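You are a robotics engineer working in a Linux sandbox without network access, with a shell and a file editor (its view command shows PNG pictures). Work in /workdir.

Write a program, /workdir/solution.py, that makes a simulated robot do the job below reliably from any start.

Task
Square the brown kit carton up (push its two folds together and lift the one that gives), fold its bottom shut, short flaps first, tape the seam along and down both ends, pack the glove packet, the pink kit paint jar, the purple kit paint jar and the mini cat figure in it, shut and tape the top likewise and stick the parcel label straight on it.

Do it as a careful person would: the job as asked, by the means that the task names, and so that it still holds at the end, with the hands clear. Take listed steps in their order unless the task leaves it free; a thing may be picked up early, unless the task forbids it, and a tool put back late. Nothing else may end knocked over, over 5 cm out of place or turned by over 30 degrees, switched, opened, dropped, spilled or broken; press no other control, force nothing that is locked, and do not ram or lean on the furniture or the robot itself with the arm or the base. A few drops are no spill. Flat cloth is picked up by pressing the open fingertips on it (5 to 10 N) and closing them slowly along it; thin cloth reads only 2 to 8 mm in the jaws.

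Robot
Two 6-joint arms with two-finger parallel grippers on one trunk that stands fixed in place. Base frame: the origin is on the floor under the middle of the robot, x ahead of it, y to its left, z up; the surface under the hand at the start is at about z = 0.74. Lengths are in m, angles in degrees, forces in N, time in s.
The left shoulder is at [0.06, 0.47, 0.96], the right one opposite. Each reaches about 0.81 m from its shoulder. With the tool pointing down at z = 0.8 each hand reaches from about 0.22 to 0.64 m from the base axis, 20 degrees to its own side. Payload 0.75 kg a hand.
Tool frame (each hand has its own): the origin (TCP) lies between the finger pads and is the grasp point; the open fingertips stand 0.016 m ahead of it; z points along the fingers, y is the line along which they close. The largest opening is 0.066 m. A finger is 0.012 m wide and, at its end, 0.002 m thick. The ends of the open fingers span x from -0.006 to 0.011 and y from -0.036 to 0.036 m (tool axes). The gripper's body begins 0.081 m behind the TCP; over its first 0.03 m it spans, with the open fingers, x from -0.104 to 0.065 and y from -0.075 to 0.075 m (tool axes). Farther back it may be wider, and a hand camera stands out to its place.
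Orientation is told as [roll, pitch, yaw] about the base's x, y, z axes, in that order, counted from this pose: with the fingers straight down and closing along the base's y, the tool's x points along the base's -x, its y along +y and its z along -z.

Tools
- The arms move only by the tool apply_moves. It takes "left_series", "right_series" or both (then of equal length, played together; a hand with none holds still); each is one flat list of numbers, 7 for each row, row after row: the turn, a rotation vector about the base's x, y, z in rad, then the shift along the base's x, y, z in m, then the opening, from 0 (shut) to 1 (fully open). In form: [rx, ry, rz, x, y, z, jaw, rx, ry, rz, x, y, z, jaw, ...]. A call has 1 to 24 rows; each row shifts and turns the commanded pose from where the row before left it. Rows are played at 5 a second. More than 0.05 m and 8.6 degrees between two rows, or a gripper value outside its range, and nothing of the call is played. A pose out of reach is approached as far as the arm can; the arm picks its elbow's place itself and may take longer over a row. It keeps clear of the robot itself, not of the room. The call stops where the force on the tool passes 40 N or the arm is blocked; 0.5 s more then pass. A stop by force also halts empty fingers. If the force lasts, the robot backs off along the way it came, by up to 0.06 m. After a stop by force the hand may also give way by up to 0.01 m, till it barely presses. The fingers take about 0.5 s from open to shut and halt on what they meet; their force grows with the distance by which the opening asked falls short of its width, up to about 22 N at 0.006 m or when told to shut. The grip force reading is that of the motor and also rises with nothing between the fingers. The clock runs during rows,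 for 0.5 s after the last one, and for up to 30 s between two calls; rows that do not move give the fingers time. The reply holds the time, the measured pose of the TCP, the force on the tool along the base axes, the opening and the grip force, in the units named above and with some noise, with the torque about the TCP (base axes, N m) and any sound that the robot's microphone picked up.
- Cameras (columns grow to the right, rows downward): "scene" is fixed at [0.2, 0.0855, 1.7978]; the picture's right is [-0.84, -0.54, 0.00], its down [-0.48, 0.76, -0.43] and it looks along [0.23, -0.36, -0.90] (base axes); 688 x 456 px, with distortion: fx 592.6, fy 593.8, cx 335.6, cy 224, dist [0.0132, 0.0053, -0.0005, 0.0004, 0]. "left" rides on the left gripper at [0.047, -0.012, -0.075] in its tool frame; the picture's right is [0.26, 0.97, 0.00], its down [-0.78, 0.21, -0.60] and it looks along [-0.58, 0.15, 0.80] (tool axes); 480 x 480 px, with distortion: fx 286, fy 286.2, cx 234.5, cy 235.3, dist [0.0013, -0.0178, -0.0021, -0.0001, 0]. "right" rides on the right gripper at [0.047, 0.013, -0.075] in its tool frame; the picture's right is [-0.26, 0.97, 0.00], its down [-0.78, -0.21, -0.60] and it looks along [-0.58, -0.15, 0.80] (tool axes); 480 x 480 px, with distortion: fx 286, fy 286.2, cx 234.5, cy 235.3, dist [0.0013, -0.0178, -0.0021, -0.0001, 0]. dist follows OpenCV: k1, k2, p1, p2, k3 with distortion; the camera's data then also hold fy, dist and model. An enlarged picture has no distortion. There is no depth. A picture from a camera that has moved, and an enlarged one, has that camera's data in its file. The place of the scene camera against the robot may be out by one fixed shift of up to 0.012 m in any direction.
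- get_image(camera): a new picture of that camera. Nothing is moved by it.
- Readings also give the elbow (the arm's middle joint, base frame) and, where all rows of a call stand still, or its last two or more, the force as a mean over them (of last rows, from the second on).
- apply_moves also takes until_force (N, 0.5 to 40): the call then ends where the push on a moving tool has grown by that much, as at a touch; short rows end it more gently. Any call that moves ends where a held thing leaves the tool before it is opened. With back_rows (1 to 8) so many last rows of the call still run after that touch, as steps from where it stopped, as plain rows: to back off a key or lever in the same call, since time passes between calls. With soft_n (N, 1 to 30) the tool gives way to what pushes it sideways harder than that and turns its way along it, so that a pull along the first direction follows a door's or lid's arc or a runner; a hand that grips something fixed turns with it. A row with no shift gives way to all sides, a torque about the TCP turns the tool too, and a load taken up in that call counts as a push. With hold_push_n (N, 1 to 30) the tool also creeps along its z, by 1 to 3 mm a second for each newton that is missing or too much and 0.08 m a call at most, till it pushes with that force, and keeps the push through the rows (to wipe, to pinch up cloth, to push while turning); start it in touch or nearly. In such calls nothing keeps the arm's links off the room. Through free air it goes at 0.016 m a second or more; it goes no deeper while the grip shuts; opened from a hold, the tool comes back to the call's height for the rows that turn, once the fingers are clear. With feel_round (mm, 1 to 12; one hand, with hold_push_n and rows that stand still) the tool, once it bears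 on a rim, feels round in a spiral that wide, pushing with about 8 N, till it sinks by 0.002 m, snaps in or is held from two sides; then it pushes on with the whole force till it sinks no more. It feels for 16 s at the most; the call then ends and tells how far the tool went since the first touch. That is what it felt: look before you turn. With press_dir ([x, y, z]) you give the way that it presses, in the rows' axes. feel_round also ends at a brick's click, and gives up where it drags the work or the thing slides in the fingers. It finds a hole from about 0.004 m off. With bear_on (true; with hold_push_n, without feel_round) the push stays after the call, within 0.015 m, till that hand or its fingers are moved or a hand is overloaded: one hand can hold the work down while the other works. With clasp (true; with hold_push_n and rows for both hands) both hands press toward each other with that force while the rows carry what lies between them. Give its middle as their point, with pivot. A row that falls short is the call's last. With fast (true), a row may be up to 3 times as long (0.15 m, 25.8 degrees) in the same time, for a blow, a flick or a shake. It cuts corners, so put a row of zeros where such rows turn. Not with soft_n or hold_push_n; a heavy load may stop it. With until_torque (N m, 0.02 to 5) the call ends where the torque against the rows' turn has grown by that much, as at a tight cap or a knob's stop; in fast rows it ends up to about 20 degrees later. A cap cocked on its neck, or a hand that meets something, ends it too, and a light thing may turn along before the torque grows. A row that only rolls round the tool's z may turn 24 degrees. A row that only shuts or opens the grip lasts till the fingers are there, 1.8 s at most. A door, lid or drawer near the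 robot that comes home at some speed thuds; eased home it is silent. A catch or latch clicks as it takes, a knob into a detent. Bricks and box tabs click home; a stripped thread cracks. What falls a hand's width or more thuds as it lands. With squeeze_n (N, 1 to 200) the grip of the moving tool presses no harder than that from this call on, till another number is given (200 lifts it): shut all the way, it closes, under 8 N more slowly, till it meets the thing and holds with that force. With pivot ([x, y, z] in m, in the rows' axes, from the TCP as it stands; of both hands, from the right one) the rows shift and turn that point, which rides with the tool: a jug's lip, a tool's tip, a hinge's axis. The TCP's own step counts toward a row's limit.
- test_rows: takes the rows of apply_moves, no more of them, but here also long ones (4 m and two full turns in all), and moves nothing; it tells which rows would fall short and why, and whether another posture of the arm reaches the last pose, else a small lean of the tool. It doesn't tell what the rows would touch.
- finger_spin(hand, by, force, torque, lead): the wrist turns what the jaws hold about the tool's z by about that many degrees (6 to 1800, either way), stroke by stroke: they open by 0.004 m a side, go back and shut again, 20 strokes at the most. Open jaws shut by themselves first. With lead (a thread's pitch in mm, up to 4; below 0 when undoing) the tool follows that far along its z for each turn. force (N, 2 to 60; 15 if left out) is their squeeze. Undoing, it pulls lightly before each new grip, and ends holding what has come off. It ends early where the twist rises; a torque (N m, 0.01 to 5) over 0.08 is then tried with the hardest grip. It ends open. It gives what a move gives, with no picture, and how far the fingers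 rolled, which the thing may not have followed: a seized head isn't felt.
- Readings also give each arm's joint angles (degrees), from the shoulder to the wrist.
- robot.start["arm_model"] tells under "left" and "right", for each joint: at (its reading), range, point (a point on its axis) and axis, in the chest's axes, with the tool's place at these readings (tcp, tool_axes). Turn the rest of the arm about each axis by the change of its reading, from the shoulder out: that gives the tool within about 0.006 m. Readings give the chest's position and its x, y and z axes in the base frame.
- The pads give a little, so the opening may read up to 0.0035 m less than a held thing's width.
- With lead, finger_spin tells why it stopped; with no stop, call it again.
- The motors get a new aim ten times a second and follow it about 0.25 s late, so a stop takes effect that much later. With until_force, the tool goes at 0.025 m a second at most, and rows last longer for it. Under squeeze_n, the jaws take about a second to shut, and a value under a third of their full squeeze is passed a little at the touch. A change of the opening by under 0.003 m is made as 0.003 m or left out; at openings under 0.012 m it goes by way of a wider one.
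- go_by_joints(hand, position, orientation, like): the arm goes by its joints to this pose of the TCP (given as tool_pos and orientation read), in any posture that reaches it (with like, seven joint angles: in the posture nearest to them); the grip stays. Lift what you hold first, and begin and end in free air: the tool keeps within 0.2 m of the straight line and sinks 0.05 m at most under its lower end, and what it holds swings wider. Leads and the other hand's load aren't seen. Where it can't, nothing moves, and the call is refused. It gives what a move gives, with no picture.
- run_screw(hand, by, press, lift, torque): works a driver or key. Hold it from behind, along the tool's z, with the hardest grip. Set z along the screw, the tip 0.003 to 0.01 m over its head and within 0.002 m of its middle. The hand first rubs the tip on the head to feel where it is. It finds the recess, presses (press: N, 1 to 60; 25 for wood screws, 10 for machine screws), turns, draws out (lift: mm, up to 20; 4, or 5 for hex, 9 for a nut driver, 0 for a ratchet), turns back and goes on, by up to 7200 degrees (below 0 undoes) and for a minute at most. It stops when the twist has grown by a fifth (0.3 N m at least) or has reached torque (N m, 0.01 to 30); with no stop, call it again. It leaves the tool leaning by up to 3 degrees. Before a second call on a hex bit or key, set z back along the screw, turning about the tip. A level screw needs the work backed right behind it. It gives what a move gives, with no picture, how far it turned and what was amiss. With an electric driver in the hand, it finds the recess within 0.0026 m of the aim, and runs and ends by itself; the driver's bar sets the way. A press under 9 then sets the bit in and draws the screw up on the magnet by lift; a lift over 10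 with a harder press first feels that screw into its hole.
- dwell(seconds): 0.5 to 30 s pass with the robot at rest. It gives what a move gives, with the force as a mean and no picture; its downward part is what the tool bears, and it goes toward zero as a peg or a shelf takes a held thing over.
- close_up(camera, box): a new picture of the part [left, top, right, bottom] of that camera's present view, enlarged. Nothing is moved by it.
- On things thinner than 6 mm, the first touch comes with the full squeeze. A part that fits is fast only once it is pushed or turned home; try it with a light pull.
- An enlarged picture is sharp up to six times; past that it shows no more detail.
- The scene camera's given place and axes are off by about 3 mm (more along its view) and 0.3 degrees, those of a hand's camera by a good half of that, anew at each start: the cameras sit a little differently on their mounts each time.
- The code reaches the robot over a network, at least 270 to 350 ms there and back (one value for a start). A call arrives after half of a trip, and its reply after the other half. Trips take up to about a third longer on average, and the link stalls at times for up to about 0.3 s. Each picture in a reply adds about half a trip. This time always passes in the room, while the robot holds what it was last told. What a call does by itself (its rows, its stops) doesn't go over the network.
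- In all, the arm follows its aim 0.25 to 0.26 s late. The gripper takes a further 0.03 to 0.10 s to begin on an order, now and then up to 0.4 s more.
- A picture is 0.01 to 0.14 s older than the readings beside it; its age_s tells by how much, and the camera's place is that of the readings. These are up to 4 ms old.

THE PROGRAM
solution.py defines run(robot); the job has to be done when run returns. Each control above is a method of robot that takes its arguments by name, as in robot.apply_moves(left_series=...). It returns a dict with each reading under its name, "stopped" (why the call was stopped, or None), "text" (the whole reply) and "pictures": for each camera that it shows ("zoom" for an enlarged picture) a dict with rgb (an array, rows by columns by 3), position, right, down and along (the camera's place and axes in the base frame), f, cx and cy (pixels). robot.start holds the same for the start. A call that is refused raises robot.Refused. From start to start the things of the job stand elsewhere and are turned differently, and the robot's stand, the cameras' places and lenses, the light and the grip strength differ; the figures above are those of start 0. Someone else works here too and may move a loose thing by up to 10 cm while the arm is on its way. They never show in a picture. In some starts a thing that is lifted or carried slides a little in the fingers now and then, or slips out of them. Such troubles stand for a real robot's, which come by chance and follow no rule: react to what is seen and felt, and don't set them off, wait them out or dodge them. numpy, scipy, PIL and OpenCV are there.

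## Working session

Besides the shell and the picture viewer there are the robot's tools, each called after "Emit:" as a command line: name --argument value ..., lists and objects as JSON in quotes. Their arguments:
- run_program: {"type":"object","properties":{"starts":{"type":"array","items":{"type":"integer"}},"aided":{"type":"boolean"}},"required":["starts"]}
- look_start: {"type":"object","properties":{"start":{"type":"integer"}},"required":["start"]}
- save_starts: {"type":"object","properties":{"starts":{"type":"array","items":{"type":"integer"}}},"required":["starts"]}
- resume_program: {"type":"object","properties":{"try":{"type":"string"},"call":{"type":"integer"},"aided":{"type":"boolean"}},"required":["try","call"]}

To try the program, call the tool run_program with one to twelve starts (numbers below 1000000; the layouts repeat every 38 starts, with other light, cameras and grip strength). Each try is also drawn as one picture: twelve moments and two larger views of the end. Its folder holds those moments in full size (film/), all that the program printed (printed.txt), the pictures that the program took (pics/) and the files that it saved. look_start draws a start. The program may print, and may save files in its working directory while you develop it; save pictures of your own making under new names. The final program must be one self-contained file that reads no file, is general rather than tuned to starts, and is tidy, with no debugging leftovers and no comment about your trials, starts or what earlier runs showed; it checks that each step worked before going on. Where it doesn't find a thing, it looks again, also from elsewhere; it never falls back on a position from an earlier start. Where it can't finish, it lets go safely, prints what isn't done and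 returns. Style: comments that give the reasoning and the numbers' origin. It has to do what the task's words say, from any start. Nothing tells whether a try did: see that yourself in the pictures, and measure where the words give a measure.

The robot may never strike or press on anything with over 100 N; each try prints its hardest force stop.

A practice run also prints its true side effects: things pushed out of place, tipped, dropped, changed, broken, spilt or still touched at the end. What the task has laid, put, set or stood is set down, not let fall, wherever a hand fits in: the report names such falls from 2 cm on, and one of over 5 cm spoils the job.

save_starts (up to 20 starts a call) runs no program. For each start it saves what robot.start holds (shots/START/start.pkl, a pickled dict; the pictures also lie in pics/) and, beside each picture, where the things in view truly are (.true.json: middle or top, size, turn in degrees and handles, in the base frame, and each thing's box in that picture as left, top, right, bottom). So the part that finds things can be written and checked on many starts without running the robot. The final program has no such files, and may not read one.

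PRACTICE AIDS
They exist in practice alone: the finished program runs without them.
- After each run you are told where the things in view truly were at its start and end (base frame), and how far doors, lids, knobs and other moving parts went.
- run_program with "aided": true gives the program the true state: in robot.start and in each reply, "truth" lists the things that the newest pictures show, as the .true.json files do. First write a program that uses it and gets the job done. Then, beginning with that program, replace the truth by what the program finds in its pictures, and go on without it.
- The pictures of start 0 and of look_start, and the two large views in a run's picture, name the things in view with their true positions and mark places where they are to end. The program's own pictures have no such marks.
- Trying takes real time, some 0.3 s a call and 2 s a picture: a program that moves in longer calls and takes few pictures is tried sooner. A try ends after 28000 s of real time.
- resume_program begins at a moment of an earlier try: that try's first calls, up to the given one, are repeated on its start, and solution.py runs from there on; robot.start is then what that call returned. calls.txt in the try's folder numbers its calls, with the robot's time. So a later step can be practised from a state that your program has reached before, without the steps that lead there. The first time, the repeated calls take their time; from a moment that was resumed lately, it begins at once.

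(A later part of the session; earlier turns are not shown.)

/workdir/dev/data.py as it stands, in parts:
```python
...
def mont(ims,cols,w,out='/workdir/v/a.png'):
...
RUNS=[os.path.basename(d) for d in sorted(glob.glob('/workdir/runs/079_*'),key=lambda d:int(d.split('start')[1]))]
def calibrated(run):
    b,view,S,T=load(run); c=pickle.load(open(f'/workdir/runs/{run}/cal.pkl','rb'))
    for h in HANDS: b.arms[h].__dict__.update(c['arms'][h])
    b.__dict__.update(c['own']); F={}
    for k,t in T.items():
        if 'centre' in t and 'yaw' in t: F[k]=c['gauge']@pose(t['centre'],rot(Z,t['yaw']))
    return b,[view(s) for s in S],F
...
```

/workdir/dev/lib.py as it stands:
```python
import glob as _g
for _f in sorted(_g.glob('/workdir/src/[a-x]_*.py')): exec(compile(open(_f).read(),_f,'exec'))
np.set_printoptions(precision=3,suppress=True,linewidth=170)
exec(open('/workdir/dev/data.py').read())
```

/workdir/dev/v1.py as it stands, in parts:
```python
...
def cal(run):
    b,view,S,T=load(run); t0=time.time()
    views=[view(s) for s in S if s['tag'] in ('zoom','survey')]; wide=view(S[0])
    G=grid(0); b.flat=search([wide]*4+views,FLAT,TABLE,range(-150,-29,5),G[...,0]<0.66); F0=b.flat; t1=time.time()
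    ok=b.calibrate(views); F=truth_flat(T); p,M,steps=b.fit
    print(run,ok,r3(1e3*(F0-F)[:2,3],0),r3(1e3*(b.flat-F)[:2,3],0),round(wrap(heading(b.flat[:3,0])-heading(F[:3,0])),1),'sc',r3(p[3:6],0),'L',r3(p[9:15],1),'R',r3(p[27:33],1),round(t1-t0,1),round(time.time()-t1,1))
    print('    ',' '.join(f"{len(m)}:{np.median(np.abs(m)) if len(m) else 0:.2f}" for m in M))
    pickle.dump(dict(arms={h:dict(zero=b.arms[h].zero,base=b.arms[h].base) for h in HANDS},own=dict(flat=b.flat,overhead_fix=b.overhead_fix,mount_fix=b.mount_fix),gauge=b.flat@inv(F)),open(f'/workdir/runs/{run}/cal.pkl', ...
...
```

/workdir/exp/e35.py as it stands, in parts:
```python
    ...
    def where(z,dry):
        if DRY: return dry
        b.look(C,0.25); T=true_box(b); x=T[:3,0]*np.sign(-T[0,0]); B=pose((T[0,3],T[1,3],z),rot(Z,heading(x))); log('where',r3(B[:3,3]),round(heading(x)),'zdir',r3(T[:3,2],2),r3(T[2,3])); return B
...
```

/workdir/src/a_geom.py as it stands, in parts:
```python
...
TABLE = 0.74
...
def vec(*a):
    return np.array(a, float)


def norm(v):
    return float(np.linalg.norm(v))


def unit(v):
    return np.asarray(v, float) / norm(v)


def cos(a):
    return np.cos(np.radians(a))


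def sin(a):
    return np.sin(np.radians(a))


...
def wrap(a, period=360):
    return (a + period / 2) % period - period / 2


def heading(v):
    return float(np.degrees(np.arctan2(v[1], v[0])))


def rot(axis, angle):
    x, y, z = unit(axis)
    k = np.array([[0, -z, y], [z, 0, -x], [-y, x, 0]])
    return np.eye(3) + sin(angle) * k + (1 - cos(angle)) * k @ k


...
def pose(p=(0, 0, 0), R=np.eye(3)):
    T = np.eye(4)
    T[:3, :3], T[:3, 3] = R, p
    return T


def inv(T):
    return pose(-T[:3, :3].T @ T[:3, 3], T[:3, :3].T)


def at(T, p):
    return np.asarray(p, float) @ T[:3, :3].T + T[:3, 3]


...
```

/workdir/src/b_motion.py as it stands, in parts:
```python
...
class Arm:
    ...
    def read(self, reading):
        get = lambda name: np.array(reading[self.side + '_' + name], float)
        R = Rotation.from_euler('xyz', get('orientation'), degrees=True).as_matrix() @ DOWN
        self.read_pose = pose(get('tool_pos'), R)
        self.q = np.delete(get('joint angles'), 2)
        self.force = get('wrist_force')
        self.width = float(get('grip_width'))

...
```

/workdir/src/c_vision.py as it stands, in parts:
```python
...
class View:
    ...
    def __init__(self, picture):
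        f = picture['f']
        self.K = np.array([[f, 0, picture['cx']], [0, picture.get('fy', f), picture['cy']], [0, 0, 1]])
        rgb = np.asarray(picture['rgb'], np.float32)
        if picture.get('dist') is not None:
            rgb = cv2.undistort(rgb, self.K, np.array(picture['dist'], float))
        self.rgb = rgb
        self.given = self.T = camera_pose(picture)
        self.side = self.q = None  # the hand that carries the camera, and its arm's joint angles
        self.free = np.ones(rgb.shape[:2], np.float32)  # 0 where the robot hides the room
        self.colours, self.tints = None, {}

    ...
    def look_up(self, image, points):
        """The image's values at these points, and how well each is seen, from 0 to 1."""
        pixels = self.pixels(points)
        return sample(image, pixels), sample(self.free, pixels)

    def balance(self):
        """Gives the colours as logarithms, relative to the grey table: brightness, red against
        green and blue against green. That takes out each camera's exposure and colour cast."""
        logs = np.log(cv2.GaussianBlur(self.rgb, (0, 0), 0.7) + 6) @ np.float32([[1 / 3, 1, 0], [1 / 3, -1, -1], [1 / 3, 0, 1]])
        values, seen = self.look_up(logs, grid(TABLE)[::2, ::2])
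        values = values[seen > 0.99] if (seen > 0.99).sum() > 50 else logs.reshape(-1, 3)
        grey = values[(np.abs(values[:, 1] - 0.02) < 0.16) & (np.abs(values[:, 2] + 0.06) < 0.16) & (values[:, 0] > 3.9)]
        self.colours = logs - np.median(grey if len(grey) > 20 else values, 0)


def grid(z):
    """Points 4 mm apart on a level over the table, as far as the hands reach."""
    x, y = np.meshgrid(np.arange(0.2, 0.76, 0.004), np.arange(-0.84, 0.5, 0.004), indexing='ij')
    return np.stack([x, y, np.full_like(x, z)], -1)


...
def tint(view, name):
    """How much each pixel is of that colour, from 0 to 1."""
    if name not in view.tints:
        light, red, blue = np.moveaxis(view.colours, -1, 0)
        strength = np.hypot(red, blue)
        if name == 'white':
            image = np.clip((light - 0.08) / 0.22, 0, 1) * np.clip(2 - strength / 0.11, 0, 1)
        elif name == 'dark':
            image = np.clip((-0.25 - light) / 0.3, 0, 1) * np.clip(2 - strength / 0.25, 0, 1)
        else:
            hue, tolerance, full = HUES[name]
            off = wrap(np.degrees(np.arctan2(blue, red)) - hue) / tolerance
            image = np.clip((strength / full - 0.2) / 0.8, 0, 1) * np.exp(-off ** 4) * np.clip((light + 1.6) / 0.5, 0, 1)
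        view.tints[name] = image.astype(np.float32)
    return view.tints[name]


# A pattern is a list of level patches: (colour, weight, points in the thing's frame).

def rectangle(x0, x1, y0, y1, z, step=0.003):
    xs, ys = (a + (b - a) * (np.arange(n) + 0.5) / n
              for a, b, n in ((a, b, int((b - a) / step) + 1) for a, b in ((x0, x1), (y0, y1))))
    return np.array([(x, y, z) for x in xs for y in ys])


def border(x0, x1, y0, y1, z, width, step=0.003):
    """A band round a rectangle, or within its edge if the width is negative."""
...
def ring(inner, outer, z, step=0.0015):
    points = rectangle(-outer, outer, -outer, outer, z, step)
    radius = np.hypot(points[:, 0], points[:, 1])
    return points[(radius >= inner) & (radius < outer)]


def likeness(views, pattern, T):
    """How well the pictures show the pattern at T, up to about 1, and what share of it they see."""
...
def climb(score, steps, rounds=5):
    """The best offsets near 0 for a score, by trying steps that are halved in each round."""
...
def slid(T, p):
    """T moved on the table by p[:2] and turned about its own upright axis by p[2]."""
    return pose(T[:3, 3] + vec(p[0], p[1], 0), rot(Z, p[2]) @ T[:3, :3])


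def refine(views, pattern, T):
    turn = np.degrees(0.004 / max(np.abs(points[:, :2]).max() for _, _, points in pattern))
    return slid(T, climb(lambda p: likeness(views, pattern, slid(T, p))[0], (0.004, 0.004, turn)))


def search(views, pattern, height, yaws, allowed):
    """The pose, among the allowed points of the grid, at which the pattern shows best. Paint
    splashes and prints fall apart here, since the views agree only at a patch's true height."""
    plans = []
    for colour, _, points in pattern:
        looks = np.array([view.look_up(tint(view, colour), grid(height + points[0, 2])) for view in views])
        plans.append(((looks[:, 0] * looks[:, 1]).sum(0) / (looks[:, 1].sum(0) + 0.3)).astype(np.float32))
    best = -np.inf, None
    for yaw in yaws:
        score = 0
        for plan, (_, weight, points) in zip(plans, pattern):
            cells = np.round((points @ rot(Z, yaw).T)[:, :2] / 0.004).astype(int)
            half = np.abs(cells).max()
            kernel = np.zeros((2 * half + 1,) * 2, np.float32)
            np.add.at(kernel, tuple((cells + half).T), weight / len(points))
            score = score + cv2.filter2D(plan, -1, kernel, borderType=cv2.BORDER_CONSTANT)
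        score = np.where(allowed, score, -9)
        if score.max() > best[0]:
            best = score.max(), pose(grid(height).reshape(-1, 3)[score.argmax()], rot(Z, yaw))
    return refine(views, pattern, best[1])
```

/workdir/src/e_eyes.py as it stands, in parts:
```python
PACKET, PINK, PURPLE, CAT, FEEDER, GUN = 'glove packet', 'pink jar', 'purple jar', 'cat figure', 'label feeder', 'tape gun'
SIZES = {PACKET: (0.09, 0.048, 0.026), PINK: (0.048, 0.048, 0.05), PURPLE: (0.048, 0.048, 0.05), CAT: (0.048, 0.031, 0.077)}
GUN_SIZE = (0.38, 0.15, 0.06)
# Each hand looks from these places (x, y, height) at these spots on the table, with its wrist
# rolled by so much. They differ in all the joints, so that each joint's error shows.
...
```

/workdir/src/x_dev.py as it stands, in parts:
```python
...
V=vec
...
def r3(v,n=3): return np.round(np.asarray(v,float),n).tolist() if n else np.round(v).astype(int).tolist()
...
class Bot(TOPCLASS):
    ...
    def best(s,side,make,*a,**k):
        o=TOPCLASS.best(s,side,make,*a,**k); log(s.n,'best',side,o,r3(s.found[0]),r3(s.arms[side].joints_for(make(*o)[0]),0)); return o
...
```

View /workdir/v/a.png

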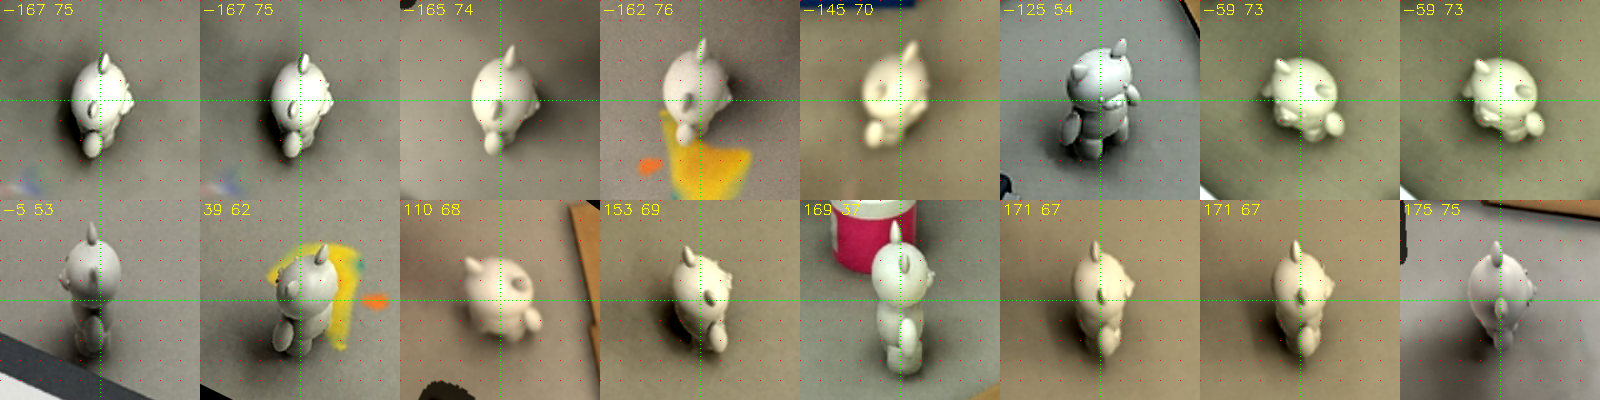

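```bash
cd /workdir; python3 - <<'E'
s=open('src/c_vision.py').read()
s=s.replace("""        if name == 'white':
            image = np.clip((light - 0.08) / 0.22, 0, 1) * np.clip(2 - strength / 0.11, 0, 1)
        elif name == 'dark':
            image = np.clip((-0.25 - light) / 0.3, 0, 1) * np.clip(2 - strength / 0.25, 0, 1)
""","""        if name == 'light':
            image = np.clip(0.6 + light, 0, 1) * np.clip(2 - strength / 0.2, 0, 1)
        elif name == 'relief':  # grey with shading, as opposed to the even table
            slope = np.hypot(*np.gradient(cv2.GaussianBlur(light, (0, 0), view.scale / 2000))) * view.scale / 1000
            image = cv2.GaussianBlur(np.clip(slope / 0.03 - 0.3, 0, 1) * (strength < 0.16) * view.free, (0, 0), view.scale / 200)
""")
s=s.replace("""        self.colours = logs - np.median(grey if len(grey) > 20 else values, 0)
""","""        self.colours = logs - np.median(grey if len(grey) > 20 else values, 0)
        self.scale = self.K[0, 0] / max(self.T[2, 3] - TABLE, 0.15) / 1.2  # pixels to a metre, roughly
""")
s=s.replace("self.colours, self.tints = None, {}","self.colours, self.scale, self.tints = None, None, {}")
s=s.replace("""def refine(views, pattern, T):
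    turn = np.degrees(0.004 / max(np.abs(points[:, :2]).max() for _, _, points in pattern))
    return slid(T, climb(lambda p: likeness(views, pattern, slid(T, p))[0], (0.004, 0.004, turn)))
""","""def refine(score, T, turn, rounds=5):
    return slid(T, climb(lambda p: score(slid(T, p)), (0.004, 0.004, turn), rounds))


def plan(views, colour, z):
    \"\"\"That colour's share at each point of the grid, over all the views that see the point.\"\"\"
    points = grid(z)
    looks = np.array([view.look_up(tint(view, colour), points) for view in views])
    return ((looks[:, 0] * looks[:, 1]).sum(0) / (looks[:, 1].sum(0) + 0.3)).astype(np.float32)
""")
a=s.index("    plans = []\n"); b=s.index("    best = -np.inf")
s=s[:a]+"    plans = [plan(views, colour, height + points[0, 2]) for colour, _, points in pattern]\n"+s[b:]
s=s.replace("for plan, (_, weight, points) in zip(plans, pattern):","for shares, (_, weight, points) in zip(plans, pattern):").replace("cv2.filter2D(plan,","cv2.filter2D(shares,")
s=s.replace("    return refine(views, pattern, best[1])\n",'''    return best[1]


def contour(views, balls, T):
    """How well the pictures show the outline of a figure made of ellipsoids (middle, half axes):
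    the brightness has to change across it, either way, and not along it."""
    total, seen = 0, 0
    for view in views:
        sight = at(inv(T), view.T[:3, 3])
        sight = unit(sight - balls[0, 0])
        ways = sight / balls[:, 1]
        ways /= np.linalg.norm(ways, axis=1, keepdims=True)
        first = np.cross(ways, vec(0.6, 0.8, 0.01))
        first /= np.linalg.norm(first, axis=1, keepdims=True)
        rims = CIRCLE[:, :1] * first[:, None] + CIRCLE[:, 1:] * np.cross(ways, first)[:, None]
        points = (balls[:, :1] + rims * balls[:, 1:]).reshape(-1, 3)
        normals = (rims / balls[:, 1:]).reshape(-1, 3)
        normals *= 0.0011 / np.linalg.norm(normals, axis=1, keepdims=True)
        # A part's rim is hidden where the line of sight from it meets another part.
        local = (points[:, None] - balls[:, 0]) / balls[:, 1]
        ahead = np.minimum((local * ways).sum(2), 0)
        shown = ((local ** 2).sum(2) - ahead ** 2).min(1) > 0.98
        along = np.cross(normals, sight)
        light, free = view.look_up(view.colours[..., 0].copy(), at(T, points + np.stack([normals, -normals, along, -along])))
        weight = shown * free.min(0) * np.repeat(balls[:, 1].mean(1), len(CIRCLE)) ** 0.5 * min(view.scale / 1000, 1.5) ** 2
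        total += weight @ (np.tanh(np.abs(light[0] - light[1]) / 0.12) - np.tanh(np.abs(light[2] - light[3]) / 0.12))
        seen += weight.sum()
    return total / (seen + 1)
''')
s=s.replace("# A pattern is a list","CIRCLE = np.array([(cos(a), sin(a)) for a in range(0, 360, 18)])\n# A pattern is a list")
s=s.replace("view.look_up(view.colours[..., 0].copy(), ","view.look_up(view.light, ")
s=s.replace("        self.scale = self.K","        self.light = self.colours[..., 0].copy()\n        self.scale = self.K").replace("self.colours, self.scale, self.tints = None, None, {}","self.colours = self.light = self.scale = None\n        self.tints = {}")
open('src/c_vision.py','w').write(s)
s=open('src/e_eyes.py').read()
s=s.replace("# Each hand looks","""JAR = [(1, ring(0, 0.0158, 0.025)), (-0.8, ring(0.0162, 0.022, 0.025))]
# For each thing: the height of its frame, the turns to try, and its pattern, measured in close-ups.
# The feeder's frame is that of the label, which juts out toward -y. The gun's is its roll's.
LOOKS = {
    PINK: (0.025, [0], [('pink', *patch) for patch in JAR]),
    PURPLE: (0.025, [0], [('purple', *patch) for patch in JAR]),
    PACKET: (0.013, range(0, 360, 10), [('blue', 0.8, border(-0.045, 0.045, 0, 0.024, 0.013, -0.004, 0.002)),
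                                        ('blue', -0.6, border(-0.045, 0.045, -0.024, 0, 0.013, -0.004, 0.002)),
                                        ('light', 0.5, border(-0.045, 0.045, -0.024, 0, 0.013, -0.004, 0.002)),
                                        ('light', -0.5, border(-0.045, 0.045, -0.024, 0, 0.013, 0.004, 0.002))]),
    FEEDER: (0.075, range(0, 360, 6), [('light', 1, border(-0.038, 0.038, -0.057, 0.057, 0, -0.005, 0.0025)),
                                       ('light', -0.7, border(-0.038, 0.038, -0.057, 0.057, 0, 0.005, 0.0025)),
                                       ('light', -0.3, rectangle(-0.055, 0.055, 0.06, 0.08, 0, 0.005))]),
    GUN: (0.029, range(0, 360, 5), [('red', 0.4, ring(0.026, 0.037, 0.025, 0.003)), ('orange', 0.3, ring(0.039, 0.05, 0.025, 0.003)),
                                    ('red', 0.4, rectangle(-0.185, -0.07, -0.034, -0.015, 0)),
                                    ('red', -0.2, rectangle(-0.185, -0.07, -0.054, -0.036, 0)),
                                    ('red', -0.2, rectangle(-0.185, -0.07, -0.013, 0.005, 0))])}
# The cat is as grey as the table and shows only by its outline: head, body, ears, arms and legs.
CAT_PARTS = np.array([[(0, 0.0015, 0.017), (0.0165, 0.0137, 0.0135)], [(0, 0.0015, -0.009), (0.0135, 0.011, 0.016)]]
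                     + [[(sign * x, 0.0015, z), half] for sign in (-1, 1) for x, z, half in (
                         (0.0115, 0.032, (0.004, 0.003, 0.007)), (0.0185, -0.01, (0.0045, 0.0045, 0.011)),
                         (0.007, -0.03, (0.006, 0.0065, 0.009)))])
# Each hand looks""")
open('src/e_eyes.py','w').write(s)
E
sed -i 's/G\[...,0\]<0.66); F0/G[...,0]<0.66); F0/' dev/v1.py
cat > dev/v2.py <<'E'
exec(open('/workdir/dev/lib.py').read())
import sys
def truthF(F,name,T):
    if name in (PINK,PURPLE): return min((K for k,K in F.items() if 'jar' in k),key=lambda K:norm(K[:3,3]-T[:3,3]))
    if name==GUN: return F['red tape gun']@pose((0.0365,0.009,0))
    return F[{PACKET:'glove packet',FEEDER:'parcel label',CAT:'mini cat figure'}[name]]
def err(F,name,T):
    K=truthF(F,name,T); e=r3(1e3*at(inv(K),T[:3,3])[:2],0)
    return f"{e[0]},{e[1]}"+('' if name in (PINK,PURPLE) else f",{wrap(heading(T[:3,0])-heading(K[:3,0]),180 if name==CAT else 360):.0f}")
if __name__=='__main__':
  for run in RUNS:
    b,W,F=calibrated(run); W0=[v for v in W if v.tag in ('zoom','survey')]+W[:1]; out=[run[4:]]; t0=time.time()
    for name,(h,yaws,pat) in LOOKS.items():
        T=search(W0,pat,TABLE+h,yaws,grid(0)[...,0]<0.69); T=refine(lambda T:likeness(W0,pat,T)[0],T,3)
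        out.append(f"| {name[:4]} {likeness(W0,pat,T)[0]:.2f} {err(F,name,T)}")
        H=[v for v in W if v.tag.startswith('hover') and likeness([v],pat,T)[1]>0.9 and norm(v.T[:3,3]-T[:3,3])<0.23]
        for v in H[:1]:
            T=refine(lambda T:likeness([v],pat,T)[0],T,3); out.append(f"({likeness([v],pat,T)[0]:.2f} {err(F,name,T)})")
    print(*out,round(time.time()-t0))
E
python3 dev/v2.py
```

```text
start1 | pink 0.83 -1,3 (0.91 -2,3) | purp 0.77 8,-2 (0.95 7,-1) | glov 0.41 0,-7,-2 (0.91 1,-6,-0) | labe 0.68 1,8,-1 (0.83 0,8,-0) | tape 0.52 -2,1,3 5
start4 | pink 0.88 -3,1 (0.94 -6,3) | purp 0.83 -1,-2 (0.97 -4,-4) | glov 0.84 2,0,-0 (0.94 5,0,-1) | labe 0.72 2,4,0 | tape 0.59 -4,-2,2 4
start8 | pink 0.88 2,0 (0.96 3,1) | purp 0.90 1,-3 (0.97 2,-3) | glov 0.63 0,1,-0 (0.55 0,2,-0) | labe 0.68 3,1,-0 | tape 0.50 -4,2,-0 4
start12 | pink 0.89 0,0 (0.97 -1,1) | purp 0.88 0,-1 (0.97 2,-2) | glov 0.73 -1,-1,0 (0.94 0,-2,0) | labe 0.71 2,1,0 | tape 0.56 -2,1,3 4
start15 | pink 0.88 -1,3 (0.95 0,1) | purp 0.84 -3,-1 (0.97 -4,-1) | glov 0.59 4,-1,-0 | labe 0.70 2,3,-0 | tape 0.52 -2,3,3 4
start16 | pink 0.87 2,1 (0.97 5,1) | purp 0.90 2,-1 | glov 0.52 1,-1,-1 (0.97 4,-1,-1) | labe 0.69 1,3,-1 (0.83 2,5,-1) | tape 0.61 -3,1,1 4
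start21 | pink 0.88 0,0 (0.95 2,0) | purp 0.88 0,0 (0.93 2,0) | glov 0.53 2,0,0 (0.37 2,0,0) | labe 0.74 0,-1,-0 | tape 0.57 1,3,4 4
start24 | pink 0.83 -1,0 | purp 0.85 -2,-1 | glov 0.61 0,1,-0 (0.69 -4,3,0) | labe 0.60 2,1,0 | tape 0.49 0,5,-1 4
start29 | pink 0.91 2,1 (0.96 3,2) | purp 0.86 3,-2 (0.96 5,-3) | glov 0.64 -2,-4,1 (0.99 -2,-3,1) | labe 0.77 2,-3,1 | tape 0.57 0,1,3 4
start30 | pink 0.87 0,-2 (0.91 1,-2) | purp 0.83 2,-2 (0.94 2,-2) | glov 0.71 -3,-3,0 (0.87 -4,-4,0) | labe 0.69 -1,-2,0 | tape 0.47 2,1,-2 4
start32 | pink 0.91 -1,2 | purp 0.83 -2,7 (0.96 1,5) | glov 0.77 -2,0,-0 (0.59 -2,1,0) | labe 0.76 0,4,-1 | tape 0.53 -2,2,2 4
start35 | pink 0.91 1,0 | purp 0.87 1,-1 (0.97 2,-2) | glov 0.73 -1,-1,-0 (1.03 -2,-3,-1) | labe 0.73 1,1,-0 | tape 0.66 0,2,2 4
```

```bash
cd /workdir; cat > dev/v3.py <<'E'
__name__='x'; exec(open('/workdir/dev/v2.py').read())
G=[];ims=[]
for run in RUNS:
    b,W,F=calibrated(run); W0=[v for v in W if v.tag in ('zoom','survey')]; t0=time.time()
    K=truthF(F,GUN,None); pat=LOOKS[GUN][2]
    hub=refine(lambda T:likeness(W0,pat[:2],pose(T[:3,3],K[:3,:3]))[0],K,1); 
    P_=[(c,w,p-(-0.13,0,0)) for c,w,p in pat[2:]]; K2=K@pose((-0.13,0,0)); hd=K2
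    p=climb(lambda p:likeness(W0,P_,K2@pose((0,p[0],0),rot(Z,p[1])))[0],(0.004,3))
    G.append(np.r_[1e3*at(inv(K),hub[:3,3])[:2],1e3*p[0],p[1]])
    K=F['mini cat figure']
    M=np.prod([plan(W0,'relief',TABLE+h) for h in (0.03,0.045,0.06)],0)**(1/3); g=grid(TABLE+0.0385)
    others=[(T,s) for T,s in [(F['glove packet'],SIZES[PACKET]),(F['parcel label']@pose((0,0.014,0)),(0.12,0.145,0.2))]+[(T,SIZES[PINK]) for k,T in F.items() if 'jar' in k]]
    for T,s in others: M[(np.abs(at(inv(T),g)[...,:2])<np.array(s[:2])/2+0.008).all(-1)]=0
    M[(g[...,0]>0.67)|(g[...,0]<0.26)]=0
    ims.append(np.flip(M,(0,1))*400)
    pk=np.argwhere((M==ndimage.maximum_filter(M,9))&(M>0)); pk=sorted(pk,key=lambda i:-M[tuple(i)])[:4]; out=[]
    for i in pk:
        V_=[v for v in W0 if v.look_up(v.light,g[tuple(i)][None,None])[1][0,0]>0.5]
        sc=lambda T:contour(V_,CAT_PARTS,T)
        T=max((refine(sc,pose(g[tuple(i)],rot(Z,y)),12,2) for y in (0,45,90,135)),key=sc); T=refine(sc,T,12,4)
        out.append(f"{M[tuple(i)]:.2f} {sc(T):.2f} {err(F,CAT,T)} |")
    for v in W:
        if v.tag=='hover cat figure':
            sc=lambda T:contour([v],CAT_PARTS,T); T=refine(sc,slid(K,(0.002,0.002,10)),12); out.append(f'hover {sc(T):.2f} {err(F,CAT,T)}')
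    print(run[4:],*out,round(time.time()-t0))
print(np.median(G,0),np.std(G,0)); mont(ims,4,335)
E
python3 dev/v3.py
```

```text
start1 0.78 0.06 4,-3,-9 | 0.72 0.06 192,-80,86 | 0.57 0.08 168,59,51 | 0.54 0.11 259,152,-15 | hover 0.15 -1,-6,18 2
start4 0.68 0.11 4,2,64 | 0.65 0.08 -10,1,-8 | 0.57 0.03 191,301,16 | 0.57 0.04 172,277,51 | hover 0.26 5,1,10 2
start8 0.81 0.10 -1,-1,-29 | 0.71 0.03 21,208,20 | 0.71 0.08 9,191,14 | 0.71 0.09 48,200,13 | 2
start12 0.79 0.09 -7,-2,-8 | 0.58 0.03 -171,71,-45 | 0.58 0.03 -175,107,-89 | 0.46 0.12 -408,-99,3 | 2
start15 0.78 0.09 -5,9,44 | 0.71 0.04 -15,260,-43 | 0.65 0.06 -35,269,11 | 0.57 0.02 -114,83,81 | 2
start16 0.77 0.03 -57,-104,61 | 0.70 0.08 18,-15,62 | 0.64 0.20 -2,-2,-5 | 0.47 0.04 -63,20,67 | hover 0.16 0,-2,23 1
start21 0.72 0.07 18,-5,-74 | 0.67 0.04 -221,-66,-38 | 0.67 0.05 -229,-124,79 | 0.59 0.06 -130,-23,-74 | hover 0.14 -3,-10,-14 1
start24 0.70 0.20 0,-1,-2 | 0.62 0.20 -1,0,2 | 0.60 0.04 221,1,-43 | 0.53 0.03 250,-30,56 | hover 0.17 3,-3,15 2
start29 0.71 0.10 -8,13,56 | 0.68 0.04 4,11,-33 | 0.64 0.04 4,212,21 | 0.61 0.07 57,224,20 | hover 0.14 5,5,-2 2
start30 0.81 0.07 -7,-3,-11 | 0.61 0.06 -192,-79,-41 | 0.52 0.04 -345,-28,88 | 0.52 0.02 -243,-39,88 | hover 0.06 -11,-2,10 2
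start32 0.75 0.29 -1,-1,-0 | 0.66 0.12 -10,-2,22 | 0.65 0.06 298,46,-50 | 0.63 0.10 301,221,-20 | hover 0.22 0,-2,5 2
start35 0.64 0.26 1,3,8 | 0.64 0.32 1,7,-8 | 0.62 0.02 -5,233,-79 | 0.49 0.03 20,136,-68 | hover 0.13 2,3,17 1
[-1.746  1.687 -3.    -1.875] [1.847 2.012 6.181 5.22 ]
```

```bash
cd /workdir; python3 - <<'E'
s=open('src/c_vision.py').read()
a=s.index("def contour("); 
s=s[:a]+'''def draw_figure(balls, points, sight):
    """A white figure made of ellipsoids (middle, half axes), as seen along lines through these
    points: its brightness against the table under light from above, and where it is."""
    local, way = (points[..., None, :] - balls[:, 0]) / balls[:, 1], sight / balls[:, 1]
    a, b, c = (way ** 2).sum(1), (local * way).sum(-1), (local ** 2).sum(-1) - 1
    root = b * b - a * c
    near = np.where(root > 0, (np.sqrt(np.abs(root)) - b) / a, -9)
    first = near.argmax(-1)
    hit = points + near.max(-1)[..., None] * sight
    normal = (hit - balls[first, 0]) / balls[first, 1] ** 2
    foot = (balls[:, 0, 2] - balls[:, 1, 2]).min()
    ground = points + sight * ((foot - points[..., 2:]) / sight[2])
    shadow = np.exp(-(ground[..., :2] ** 2).sum(-1) / 0.025 ** 2)
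    inside = near.max(-1) > -9
    return np.where(inside, SHADE[0] + SHADE[1] * normal[..., 2] / np.linalg.norm(normal, axis=-1) + SHADE[2] * hit[..., 2], SHADE[3] * shadow), inside


SHADE = (-0.2, 0.5, 4, -0.5)


def match_figure(views, balls, middle, yaws, span=0.016):
    """The pose near that middle at which a drawing of the figure correlates best with the views."""
    step, half = 0.00125, 40
    reach = half + int(span / step)
    x, y = np.mgrid[-reach:reach + 1, -reach:reach + 1] * step
    level = np.stack([x, y, 0 * x], -1)
    core = level[reach - half:reach + half + 1, reach - half:reach + half + 1]
    scores, total = np.zeros((len(yaws), *np.subtract(x.shape, 2 * half))), 0.15
    for view in views:
        sight = view.T[:3, 3] - middle
        light, free = view.look_up(view.light, middle + level)
        if unit(sight)[2] < 0.6 or free[reach - 24:reach + 25, reach - 24:reach + 25].mean() < 0.8:
            continue
        weight = min(view.K[0, 0] / norm(sight) / 1000, 1.5) ** 2
        total += weight
        light = cv2.GaussianBlur(light, (0, 0), 0.7)
        for k, yaw in enumerate(yaws):
            drawing, inside = draw_figure(balls, core @ rot(Z, yaw), unit(sight) @ rot(Z, yaw))
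            drawing = cv2.GaussianBlur(drawing.astype(np.float32), (0, 0), 0.9)
            mask = cv2.dilate(inside.astype(np.float32), np.ones((3, 3)), iterations=4)
            add = lambda image, kernel: cv2.matchTemplate(image * free, kernel * mask, cv2.TM_CCORR)
            count = add(1, 1) + 1e-3
            mean_light, mean_drawing = add(light, 1) / count, add(1, drawing) / count
            spread = (add(light ** 2, 1) / count - mean_light ** 2 + 0.002) * (add(1, drawing ** 2) / count - mean_drawing ** 2 + 0.002)
            scores[k] += weight * (add(light, drawing) / count - mean_light * mean_drawing) / np.sqrt(np.maximum(spread, 1e-6))
    k, i, j = np.unravel_index(scores.argmax(), scores.shape)
    return scores.max() / total, pose(middle + level[i + half, j + half], rot(Z, yaws[k]))


'''
s=s.replace("CIRCLE = np.array([(cos(a), sin(a)) for a in range(0, 360, 18)])\n","")
open('src/c_vision.py','w').write(s)
E
cat > dev/v3.py <<'E'
__name__='x'; exec(open('/workdir/dev/v2.py').read())
for run in RUNS:
    b,W,F=calibrated(run); W0=[v for v in W if v.tag in ('zoom','survey')]; t0=time.time()
    K=F['mini cat figure']
    M=np.prod([plan(W0,'relief',TABLE+h) for h in (0.03,0.045,0.06)],0)**(1/3); g=grid(TABLE+0.0385)
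    others=[(T,s) for T,s in [(F['glove packet'],SIZES[PACKET]),(F['parcel label']@pose((0,0.014,0)),(0.12,0.145,0.2))]+[(T,SIZES[PINK]) for k,T in F.items() if 'jar' in k]]
    for T,s in others: M[(np.abs(at(inv(T),g)[...,:2])<np.array(s[:2])/2+0.008).all(-1)]=0
    M[(g[...,0]>0.67)|(g[...,0]<0.26)]=0
    pk=np.argwhere((M==ndimage.maximum_filter(M,9))&(M>0)); pk=sorted(pk,key=lambda i:-M[tuple(i)])[:4]; out=[]
    for i in pk:
        sc,T=match_figure(W0,CAT_PARTS,g[tuple(i)],range(0,180,20),0.02)
        out.append(f"{M[tuple(i)]:.2f} {sc:.2f} {err(F,CAT,T)} |")
    for v in W:
        if v.tag=='hover cat figure':
            sc,T=match_figure([v],CAT_PARTS,K[:3,3],range(0,180,6)); out.append(f'hover {sc:.2f} {err(F,CAT,T)}')
    print(run[4:],*out,round(time.time()-t0))
E
python3 dev/v3.py
```

```text
start1 0.78 0.63 -8,0,55 | 0.72 0.30 171,-55,35 | 0.57 0.57 162,66,55 | 0.54 0.28 267,134,-25 | hover 0.72 -6,0,15 1
start4 0.68 0.76 0,-2,-3 | 0.65 0.78 1,-2,-3 | 0.57 0.50 210,296,-3 | 0.57 0.26 182,306,37 | hover 0.78 4,0,-9 1
start8 0.81 0.72 0,-3,-12 | 0.71 0.11 42,187,-12 | 0.71 0.12 22,180,-12 | 0.71 0.13 65,194,-12 | 2
start12 0.79 0.70 3,2,-10 | 0.58 0.00 -173,95,-30 | 0.58 0.39 -171,131,90 | 0.46 0.32 -412,-106,90 | 1
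start15 0.78 0.66 -1,-3,-18 | 0.71 0.27 9,271,2 | 0.65 0.16 -20,281,2 | 0.57 0.51 -95,67,22 | 2
start16 0.77 0.22 -56,-118,-79 | 0.70 0.50 -1,0,41 | 0.64 0.74 -4,0,1 | 0.47 0.43 -76,5,1 | hover 0.75 -4,1,13 1
start21 0.72 0.68 -5,4,47 | 0.67 0.21 -250,-79,47 | 0.67 0.28 -260,-136,47 | 0.59 0.55 -148,-44,-73 | hover 0.75 0,6,13 1
start24 0.70 0.71 -5,-2,-12 | 0.62 0.73 -3,-3,-12 | 0.60 0.10 242,-21,-32 | 0.53 0.29 256,-51,-52 | hover 0.68 -8,0,-34 2
start29 0.71 0.77 -3,-3,-9 | 0.68 0.77 -3,-3,-9 | 0.64 0.15 11,191,-9 | 0.61 0.50 86,227,11 | hover 0.78 -3,-2,-1 2
start30 0.81 0.68 2,2,-9 | 0.61 0.21 -185,-66,71 | 0.52 0.49 -323,2,-69 | 0.52 -0.25 -222,-27,71 | hover 0.70 5,-5,61 2
start32 0.75 0.62 -1,-1,0 | 0.66 0.61 -3,-1,0 | 0.65 0.26 278,36,80 | 0.63 0.56 290,217,80 | hover 0.71 -5,0,10 2
start35 0.64 0.67 6,4,-2 | 0.64 0.65 7,4,-2 | 0.62 0.32 -16,252,-62 | 0.49 0.35 36,145,-22 | hover 0.78 2,5,-88 1
```

```bash
cd /workdir; python3 - <<'E'
s=open('src/c_vision.py').read()
s=s.replace("light = cv2.GaussianBlur(light, (0, 0), 0.7)\n        for k","light = detail(light)\n        for k").replace("drawing = cv2.GaussianBlur(drawing.astype(np.float32), (0, 0), 0.9)","drawing = detail(drawing.astype(np.float32))")
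s=s.replace("SHADE = (","def detail(image):\n    return cv2.GaussianBlur(image, (0, 0), PAR[0]) - cv2.GaussianBlur(image, (0, 0), PAR[1])\n\n\nPAR = [0.7, 3, 0.0003]\nSHADE = (").replace("+ 0.002) * (add(1, drawing ** 2) / count - mean_drawing ** 2 + 0.002)","+ PAR[2]) * (add(1, drawing ** 2) / count - mean_drawing ** 2 + PAR[2])")
open('src/c_vision.py','w').write(s)
E
cat > dev/v4.py <<'E'
__name__='x'; exec(open('/workdir/dev/v2.py').read())
D=[]
for run in RUNS:
    b,W,F=calibrated(run); K=F['mini cat figure']
    for v in W: v.rgb=v.colours=None
    D.append(([v for v in W if v.tag in ('zoom','survey')],[v for v in W if v.tag=='hover cat figure'],K))
def ev(tag):
    out=[];h=[];S=[]
    for W,H,K in D:
        Y_=list(np.arange(0,180,10)+heading(K[:3,0])+3)
        sc,T=match_figure(W,CAT_PARTS,K[:3,3],Y_,0.01); out.append(round(wrap(heading(T[:3,0])-heading(K[:3,0]),180))); S.append(sc)
        if H: sc,T=match_figure(H,CAT_PARTS,K[:3,3],Y_,0.01); h.append(round(wrap(heading(T[:3,0])-heading(K[:3,0]),180)))
    print(tag,out,h,r3([min(S),np.mean(S)],2))
for PAR[1] in (1.5,2.5,4): ev(PAR)
PAR[1]=2.5
# learn the shape and the shading at the best poses
import copy
P_=[]
for W,H,K in D:
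    for v in W+H:
        if unit(v.T[:3,3]-K[:3,3])[2]>0.6 and v.K[0,0]/norm(v.T[:3,3]-K[:3,3])>800:
            sc,T=match_figure([v],CAT_PARTS,K[:3,3],[heading(K[:3,0])],0.008)
            if sc>0.2: P_.append((v,T))
print(len(P_))
x,y=np.mgrid[-36:37,-36:37]*0.00125; core=np.stack([x,y,0*x],-1)
obs=[(detail(v.look_up(v.light,at(T,core))[0]),unit(at(inv(T),v.T[:3,3]))) for v,T in P_]
def parts(p):
    a=p/1000
    return np.array([[(0,a[0],a[1]),a[2:5]],[(0,a[5],a[6]),a[7:10]],[(0,a[25],a[26]),(a[27],a[28],a[28])]]+[[(sg*u[0],0.0015,u[1]),(u[2],u[3],u[4])] for sg in (-1,1) for u in a[10:25].reshape(3,5)])
p0=V(1.5,17,16.5,13.7,13.5, 1.5,-9,13.5,11,16, 11.5,32,4,3,7, 18.5,-10,4.5,4.5,11, 7,-30,6,6.5,9, -11,14,6,4, -0.2,0.5,4,-0.5)
def score(d):
    global SHADE
    p=p0+d; SHADE=p[-4:]; t=0
    for im,s in obs:
        dr,ins=draw_figure(parts(p),core,s); dr=detail(dr.astype(np.float32)); m=np.hypot(x,y)<0.035; t+=np.corrcoef(dr[m],im[m])[0,1]
    return t/len(obs)-0.0003*((d[:-4])**2).sum()/4
print(score(0*p0)); d=climb(score,[1]*29+[0.1,0.1,1,0.1],2); print(score(d),r3(p0+d,2)); CAT_PARTS=parts(p0+d)
for PAR[1] in (1.5,2.5,4): ev(PAR)
E
timeout 550 python3 dev/v4.py
```

```text
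[0.7, 1.5, 0.0003] [-7, 3, 3, 3, 3, 83, 3, 3, 3, 3, 3, 3] [53, 13, 13, 13, 3, -7, 13, -17, -7] [0.1, 0.18]
[0.7, 2.5, 0.0003] [-7, 3, -7, 3, -7, 73, 3, -7, 3, 3, 3, 3] [3, 13, 3, 13, -37, -17, -17, -17, -17] [0.19, 0.29]
[0.7, 4, 0.0003] [-7, 3, -7, 3, -7, 3, 3, -7, 3, 3, 3, 3] [3, 3, 3, 13, 3, 3, 43, 3, -67] [0.26, 0.39]
47
0.44427587277396086
0.5750142824429133 [1.5, 19.0, 17.5, 14.7, 12.5, 2.5, -9.0, 13.5, 12.5, 18.5, 12.5, 34.0, 6.0, 3.0, 9.0, 18.5, -10.5, 6.0, 5.0, 10.0, 8.0, -27.0, 5.0, 9.0, 11.5, -11.0, 14.0, 6.0, 5.0, -0.2, 0.2, 6.0, -0.6]
[0.7, 1.5, 0.0003] [3, 3, 3, 3, 3, 3, 3, 3, 3, 3, 3, 3] [3, 3, 3, 3, 3, 3, 3, -7, 3] [0.11, 0.23]
[0.7, 2.5, 0.0003] [3, 3, 3, 3, 3, 3, 3, -7, 3, 3, 3, 3] [3, 3, 3, 3, 3, 3, 3, -7, 3] [0.24, 0.39]
[0.7, 4, 0.0003] [3, 3, 3, 3, 3, 3, 3, -7, 3, 3, 3, 3] [3, 3, 3, 3, 3, 3, 3, -7, 63] [0.3, 0.49]
```

```bash
cd /workdir; python3 - <<'E'
s=open('src/c_vision.py').read()
s=s.replace("""    return np.where(inside, SHADE[0] + SHADE[1] * normal[..., 2] / np.linalg.norm(normal, axis=-1) + SHADE[2] * hit[..., 2], SHADE[3] * shadow), inside
""","""    light = 0.2 * normal[..., 2] / np.linalg.norm(normal, axis=-1) + 6 * hit[..., 2] - 0.2  # fitted to close-ups
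    return np.where(inside, light, -0.6 * shadow).astype(np.float32), inside
""")
s=s.replace("PAR = [0.7, 3, 0.0003]\nSHADE = (-0.2, 0.5, 4, -0.5)\n\n\n","").replace("PAR[0]","0.7").replace("PAR[1]","2.5").replace("detail(drawing.astype(np.float32))","detail(drawing)")
s=s.replace("""            spread = (add(light ** 2, 1) / count - mean_light ** 2 + PAR[2]) * (add(1, drawing ** 2) / count - mean_drawing ** 2 + PAR[2])
            scores[k] += weight * (add(light, drawing) / count - mean_light * mean_drawing) / np.sqrt(np.maximum(spread, 1e-6))
""","""            scores[k] += weight * add(light, drawing) / np.sqrt((add(light ** 2, 1) + floor) * (add(1, drawing ** 2) + floor))
""").replace("""            count = add(1, 1) + 1e-3
            mean_light, mean_drawing = add(light, 1) / count, add(1, drawing) / count
""","""            floor = 0.0003 * mask.sum()  # the pictures' grain
""")
open('src/c_vision.py','w').write(s)
s=open('src/e_eyes.py').read()
a=s.index("# The cat is as grey"); b=s.index("# Each hand looks")
s=s[:a]+'''# The cat is as grey as the table and shows only by its shape, here in mm: head, body, muzzle,
# ears, arms and legs.
CAT_PARTS = np.array([[(0, 1.5, 19), (17.5, 14.7, 12.5)], [(0, 2.5, -9), (13.5, 12.5, 18.5)], [(0, -11, 14), (6, 5, 5)]]
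                     + [[(sign * x, 1.5, z), half] for sign in (-1, 1) for x, z, half in (
                         (12.5, 34, (6, 3, 9)), (18.5, -10.5, (6, 5, 10)), (8, -27, (5, 9, 11.5)))]) / 1000
'''+s[b:]
open('src/e_eyes.py','w').write(s)
E
sed -i 's/range(0,180,20),0.02)/range(0,180,30),0.02)/; s/range(0,180,6))/range(0,360,10))/' dev/v3.py; python3 dev/v3.py | cut -c1-130
for r in 034 035 036; do echo "# $r"; cut -c1-110 runs/${r}*/log.txt | awk '{printf "%s ",$2; for(i=3;i<=NF;i++) if($i~/^(left|right|back|fb|rb)=|\],?$|\]\[/) printf "%s ",$i; print ""}' | tail -18; done; for r in 035 036; do sed -n '/^def run/,$p' runs/${r}*/solution.py | cut -c1-300 | tail -n +5; done; sed -n '/^def run/,$p' runs/029*/solution.py | cut -c1-300 | tail -n +6
```

```text
start1 0.78 0.17 -6,-1,-15 | 0.72 0.16 177,-54,-45 | 0.57 0.11 184,87,-45 | 0.54 0.29 267,167,-45 | hover 0.55 -3,-3,-5 1
start4 0.68 0.50 0,-1,-3 | 0.65 0.55 1,0,-3 | 0.57 0.15 187,304,-33 | 0.57 0.20 180,271,27 | hover 0.57 4,0,-3 1
start8 0.81 0.32 0,-1,8 | 0.71 0.09 26,210,38 | 0.71 0.07 -14,195,68 | 0.71 0.11 62,216,-22 | 1
start12 0.79 0.36 2,2,-0 | 0.58 0.14 -161,66,90 | 0.58 0.11 -166,108,-60 | 0.46 0.14 -408,-94,-0 | 1
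start15 0.78 0.39 -1,-2,2 | 0.71 0.12 0,276,-28 | 0.65 0.12 -32,282,32 | 0.57 0.12 -97,66,2 | 1
start16 0.77 0.19 -56,-115,-89 | 0.70 0.48 -3,-4,1 | 0.64 0.53 -1,-1,1 | 0.47 0.22 -55,26,61 | hover 0.61 -2,-3,1 1
start21 0.72 0.29 -2,2,7 | 0.67 0.11 -229,-64,67 | 0.67 0.07 -259,-133,67 | 0.59 0.24 -150,-43,67 | hover 0.49 0,1,-3 1
start24 0.70 0.28 -1,-1,8 | 0.62 0.29 -2,-1,8 | 0.60 0.13 228,-4,-22 | 0.53 0.12 237,-27,-52 | hover 0.54 0,0,-2 1
start29 0.71 0.38 -3,-2,11 | 0.68 0.38 -3,-2,11 | 0.64 0.18 13,193,11 | 0.61 0.15 53,229,11 | hover 0.61 -3,-2,1 1
start30 0.81 0.31 2,2,1 | 0.61 0.07 -195,-83,-89 | 0.52 0.16 -318,-3,-59 | 0.52 0.11 -231,-37,-89 | hover 0.32 3,-1,1 1
start32 0.75 0.20 0,-2,10 | 0.66 0.24 0,0,10 | 0.65 0.14 298,47,-80 | 0.63 0.20 313,206,70 | hover 0.44 -3,1,-10 1
start35 0.64 0.39 1,5,8 | 0.64 0.35 2,4,8 | 0.62 0.14 -19,237,-52 | 0.49 0.13 3,147,38 | hover 0.32 3,4,-2 1
# 034
pin 0.847] 0] 0] -9] -33] 
repin[1, 0][1, -9] back=149.3 fb=-1.3 left=30.7 rb=2.9 right=30.7 
th50[1, -2][0, -7] back=129.4 fb=-1.4 left=50.6 rb=4.9 right=50.6 
th70[0, -2][1, -7] back=109.5 fb=-2.0 left=70.5 rb=6.5 right=70.5 
th90[1, 0][-6, -1] back=88.5 fb=-2.4 left=91.5 rb=6.5 right=91.5 
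t90 
th70[0, 0][8, -3] back=106.8 fb=-0.0 left=73.2 rb=4.3 right=73.2 
th50[-1, 0][2, 4] back=127.4 fb=-0.0 left=52.6 rb=2.7 right=52.6 
th30[1, 0][2, 4] back=145.2 fb=-0.0 left=34.8 rb=1.4 right=34.8 
th90[2, 0][-6, 2] back=88.8 fb=-0.0 left=91.2 rb=0.9 right=91.2 
th110[1, 1][-6, -2] back=69.8 fb=-0.1 left=110.2 rb=0.9 right=110.2 
th120[3, 2][-4, 1] back=59.4 fb=-1.2 left=120.6 rb=0.9 right=120.6 
t120 
th100[0, -2][6, -4] back=79.8 fb=-0.0 left=100.2 rb=0.9 right=100.2 
th80[0, 2][7, -3] back=98.6 fb=-0.0 left=81.4 rb=0.9 right=81.4 
th60[0, 3][2, 2] back=117.6 fb=-0.0 left=62.4 rb=0.9 right=62.4 
th40[0, 1][0, 5] back=138.2 fb=-0.0 left=41.8 rb=-1.2 right=41.8 
back 
# 035
th40[-1, 0][-1, 4] back=138.9 fb=-0.0 left=41.1 rb=-1.4 right=41.1 
th30[0, 2][0, 4] back=148.2 fb=-0.3 left=31.8 rb=-2.3 right=31.8 
th20[0, 1][1, 5] back=159.4 fb=-2.2 left=20.6 rb=-3.3 right=20.6 
th10[0, 0][0, 5] back=171.0 fb=-2.7 left=9.0 rb=-3.1 right=9.0 
th120[1, 1][-6, 0] back=59.7 fb=-1.9 left=120.3 rb=-1.4 right=120.3 
dwell[1, -1][-2, 0] back=58.4 fb=-2.8 left=121.6 rb=-1.4 right=121.6 
th100[0, -4][8, -5] back=80.7 fb=-0.2 left=99.3 rb=-1.4 right=99.3 
th80[-1, -2][9, -5] back=99.7 fb=-0.3 left=80.3 rb=-1.4 right=80.3 
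th60[0, -1][2, 1] back=118.1 fb=-0.0 left=61.9 rb=-1.4 right=61.9 
th40[-1, 0][2, 4] back=138.5 fb=0.0 left=41.5 rb=-1.6 right=41.5 
th30[0, 0][0, 4] back=148.7 fb=-0.9 left=31.3 rb=-2.9 right=31.3 
th20[1, 0][2, 5] back=159.8 fb=-2.3 left=20.2 rb=-3.4 right=20.2 
th10[1, 1][2, 5] back=170.4 fb=-3.0 left=9.6 rb=-3.4 right=9.6 
# 036
a[0, 2][5, -2] back=72.7 fb=-0.0 left=107.3 rb=0.8 right=107.3 
b[-1, -5][10, -7] back=89.0 fb=-6.1 left=91.0 rb=0.6 right=91.0 
c[-4, -12][2, -12] back=106.9 fb=-32.3 left=73.1 rb=0.6 right=7 
d[-1, 1][2, -5] back=116.4 fb=-11.8 left=63.6 rb=0.6 right=63.6 
dwell[0, 4][3, -2] back=116.4 fb=-11.8 left=63.6 rb=0.6 right=63.6 
free 
    b.look(C)
    G=b.right.goal
    arc=lambda th:0.15*(e*cos(th)+Z*sin(th))
    def to(*ths):
        b.go('right',[shifted(G,arc(th)-arc(120)) for th in ths],speed=0.07); W(f'th{ths[-1]}')
    to(110,100,90,80,70,60,50,40); to(30); to(20); to(10); to(20,30,40,50,60,70,80,90,100,110,120)
    b.call('dwell',seconds=25); W('dwell')
    to(110,100); to(90,80); to(70,60); to(50,40); to(30); to(20); to(10)
    b.look(C)
    b.look(C); b.pic('right')
    b.by('right',0.03*e+0.005*Z,speed=0.05); W('a')
    b.by('right',0.04*e+0.03*Z,speed=0.05); W('b')
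    b.by('right',0.05*e+0.04*Z,speed=0.05); W('c')
    b.by('right',0.08*e+0.04*Z); W('d'); b.look(C)
    b.call('dwell',seconds=10); W('dwell'); b.ck('free')
    b.look(C); b.pic('right')
    b.pic('right')
    b.by('right',Z*0.02,speed=0.03); b.by('right',-t*0.085); b.by('right',-Z*0.008,speed=0.03); W('up')
    b.by('right',-e*0.020,speed=0.03); W('in'); b.pic('right'); b.ck(f'in')
    for a in range(6):
        ok=b.by('right',Z*0.007-e*0.0015,speed=0.03); W(f'a{a}'); b.ck(f'a{a}')
    b.look(C); b.pic('left'); b.pic('right')
```

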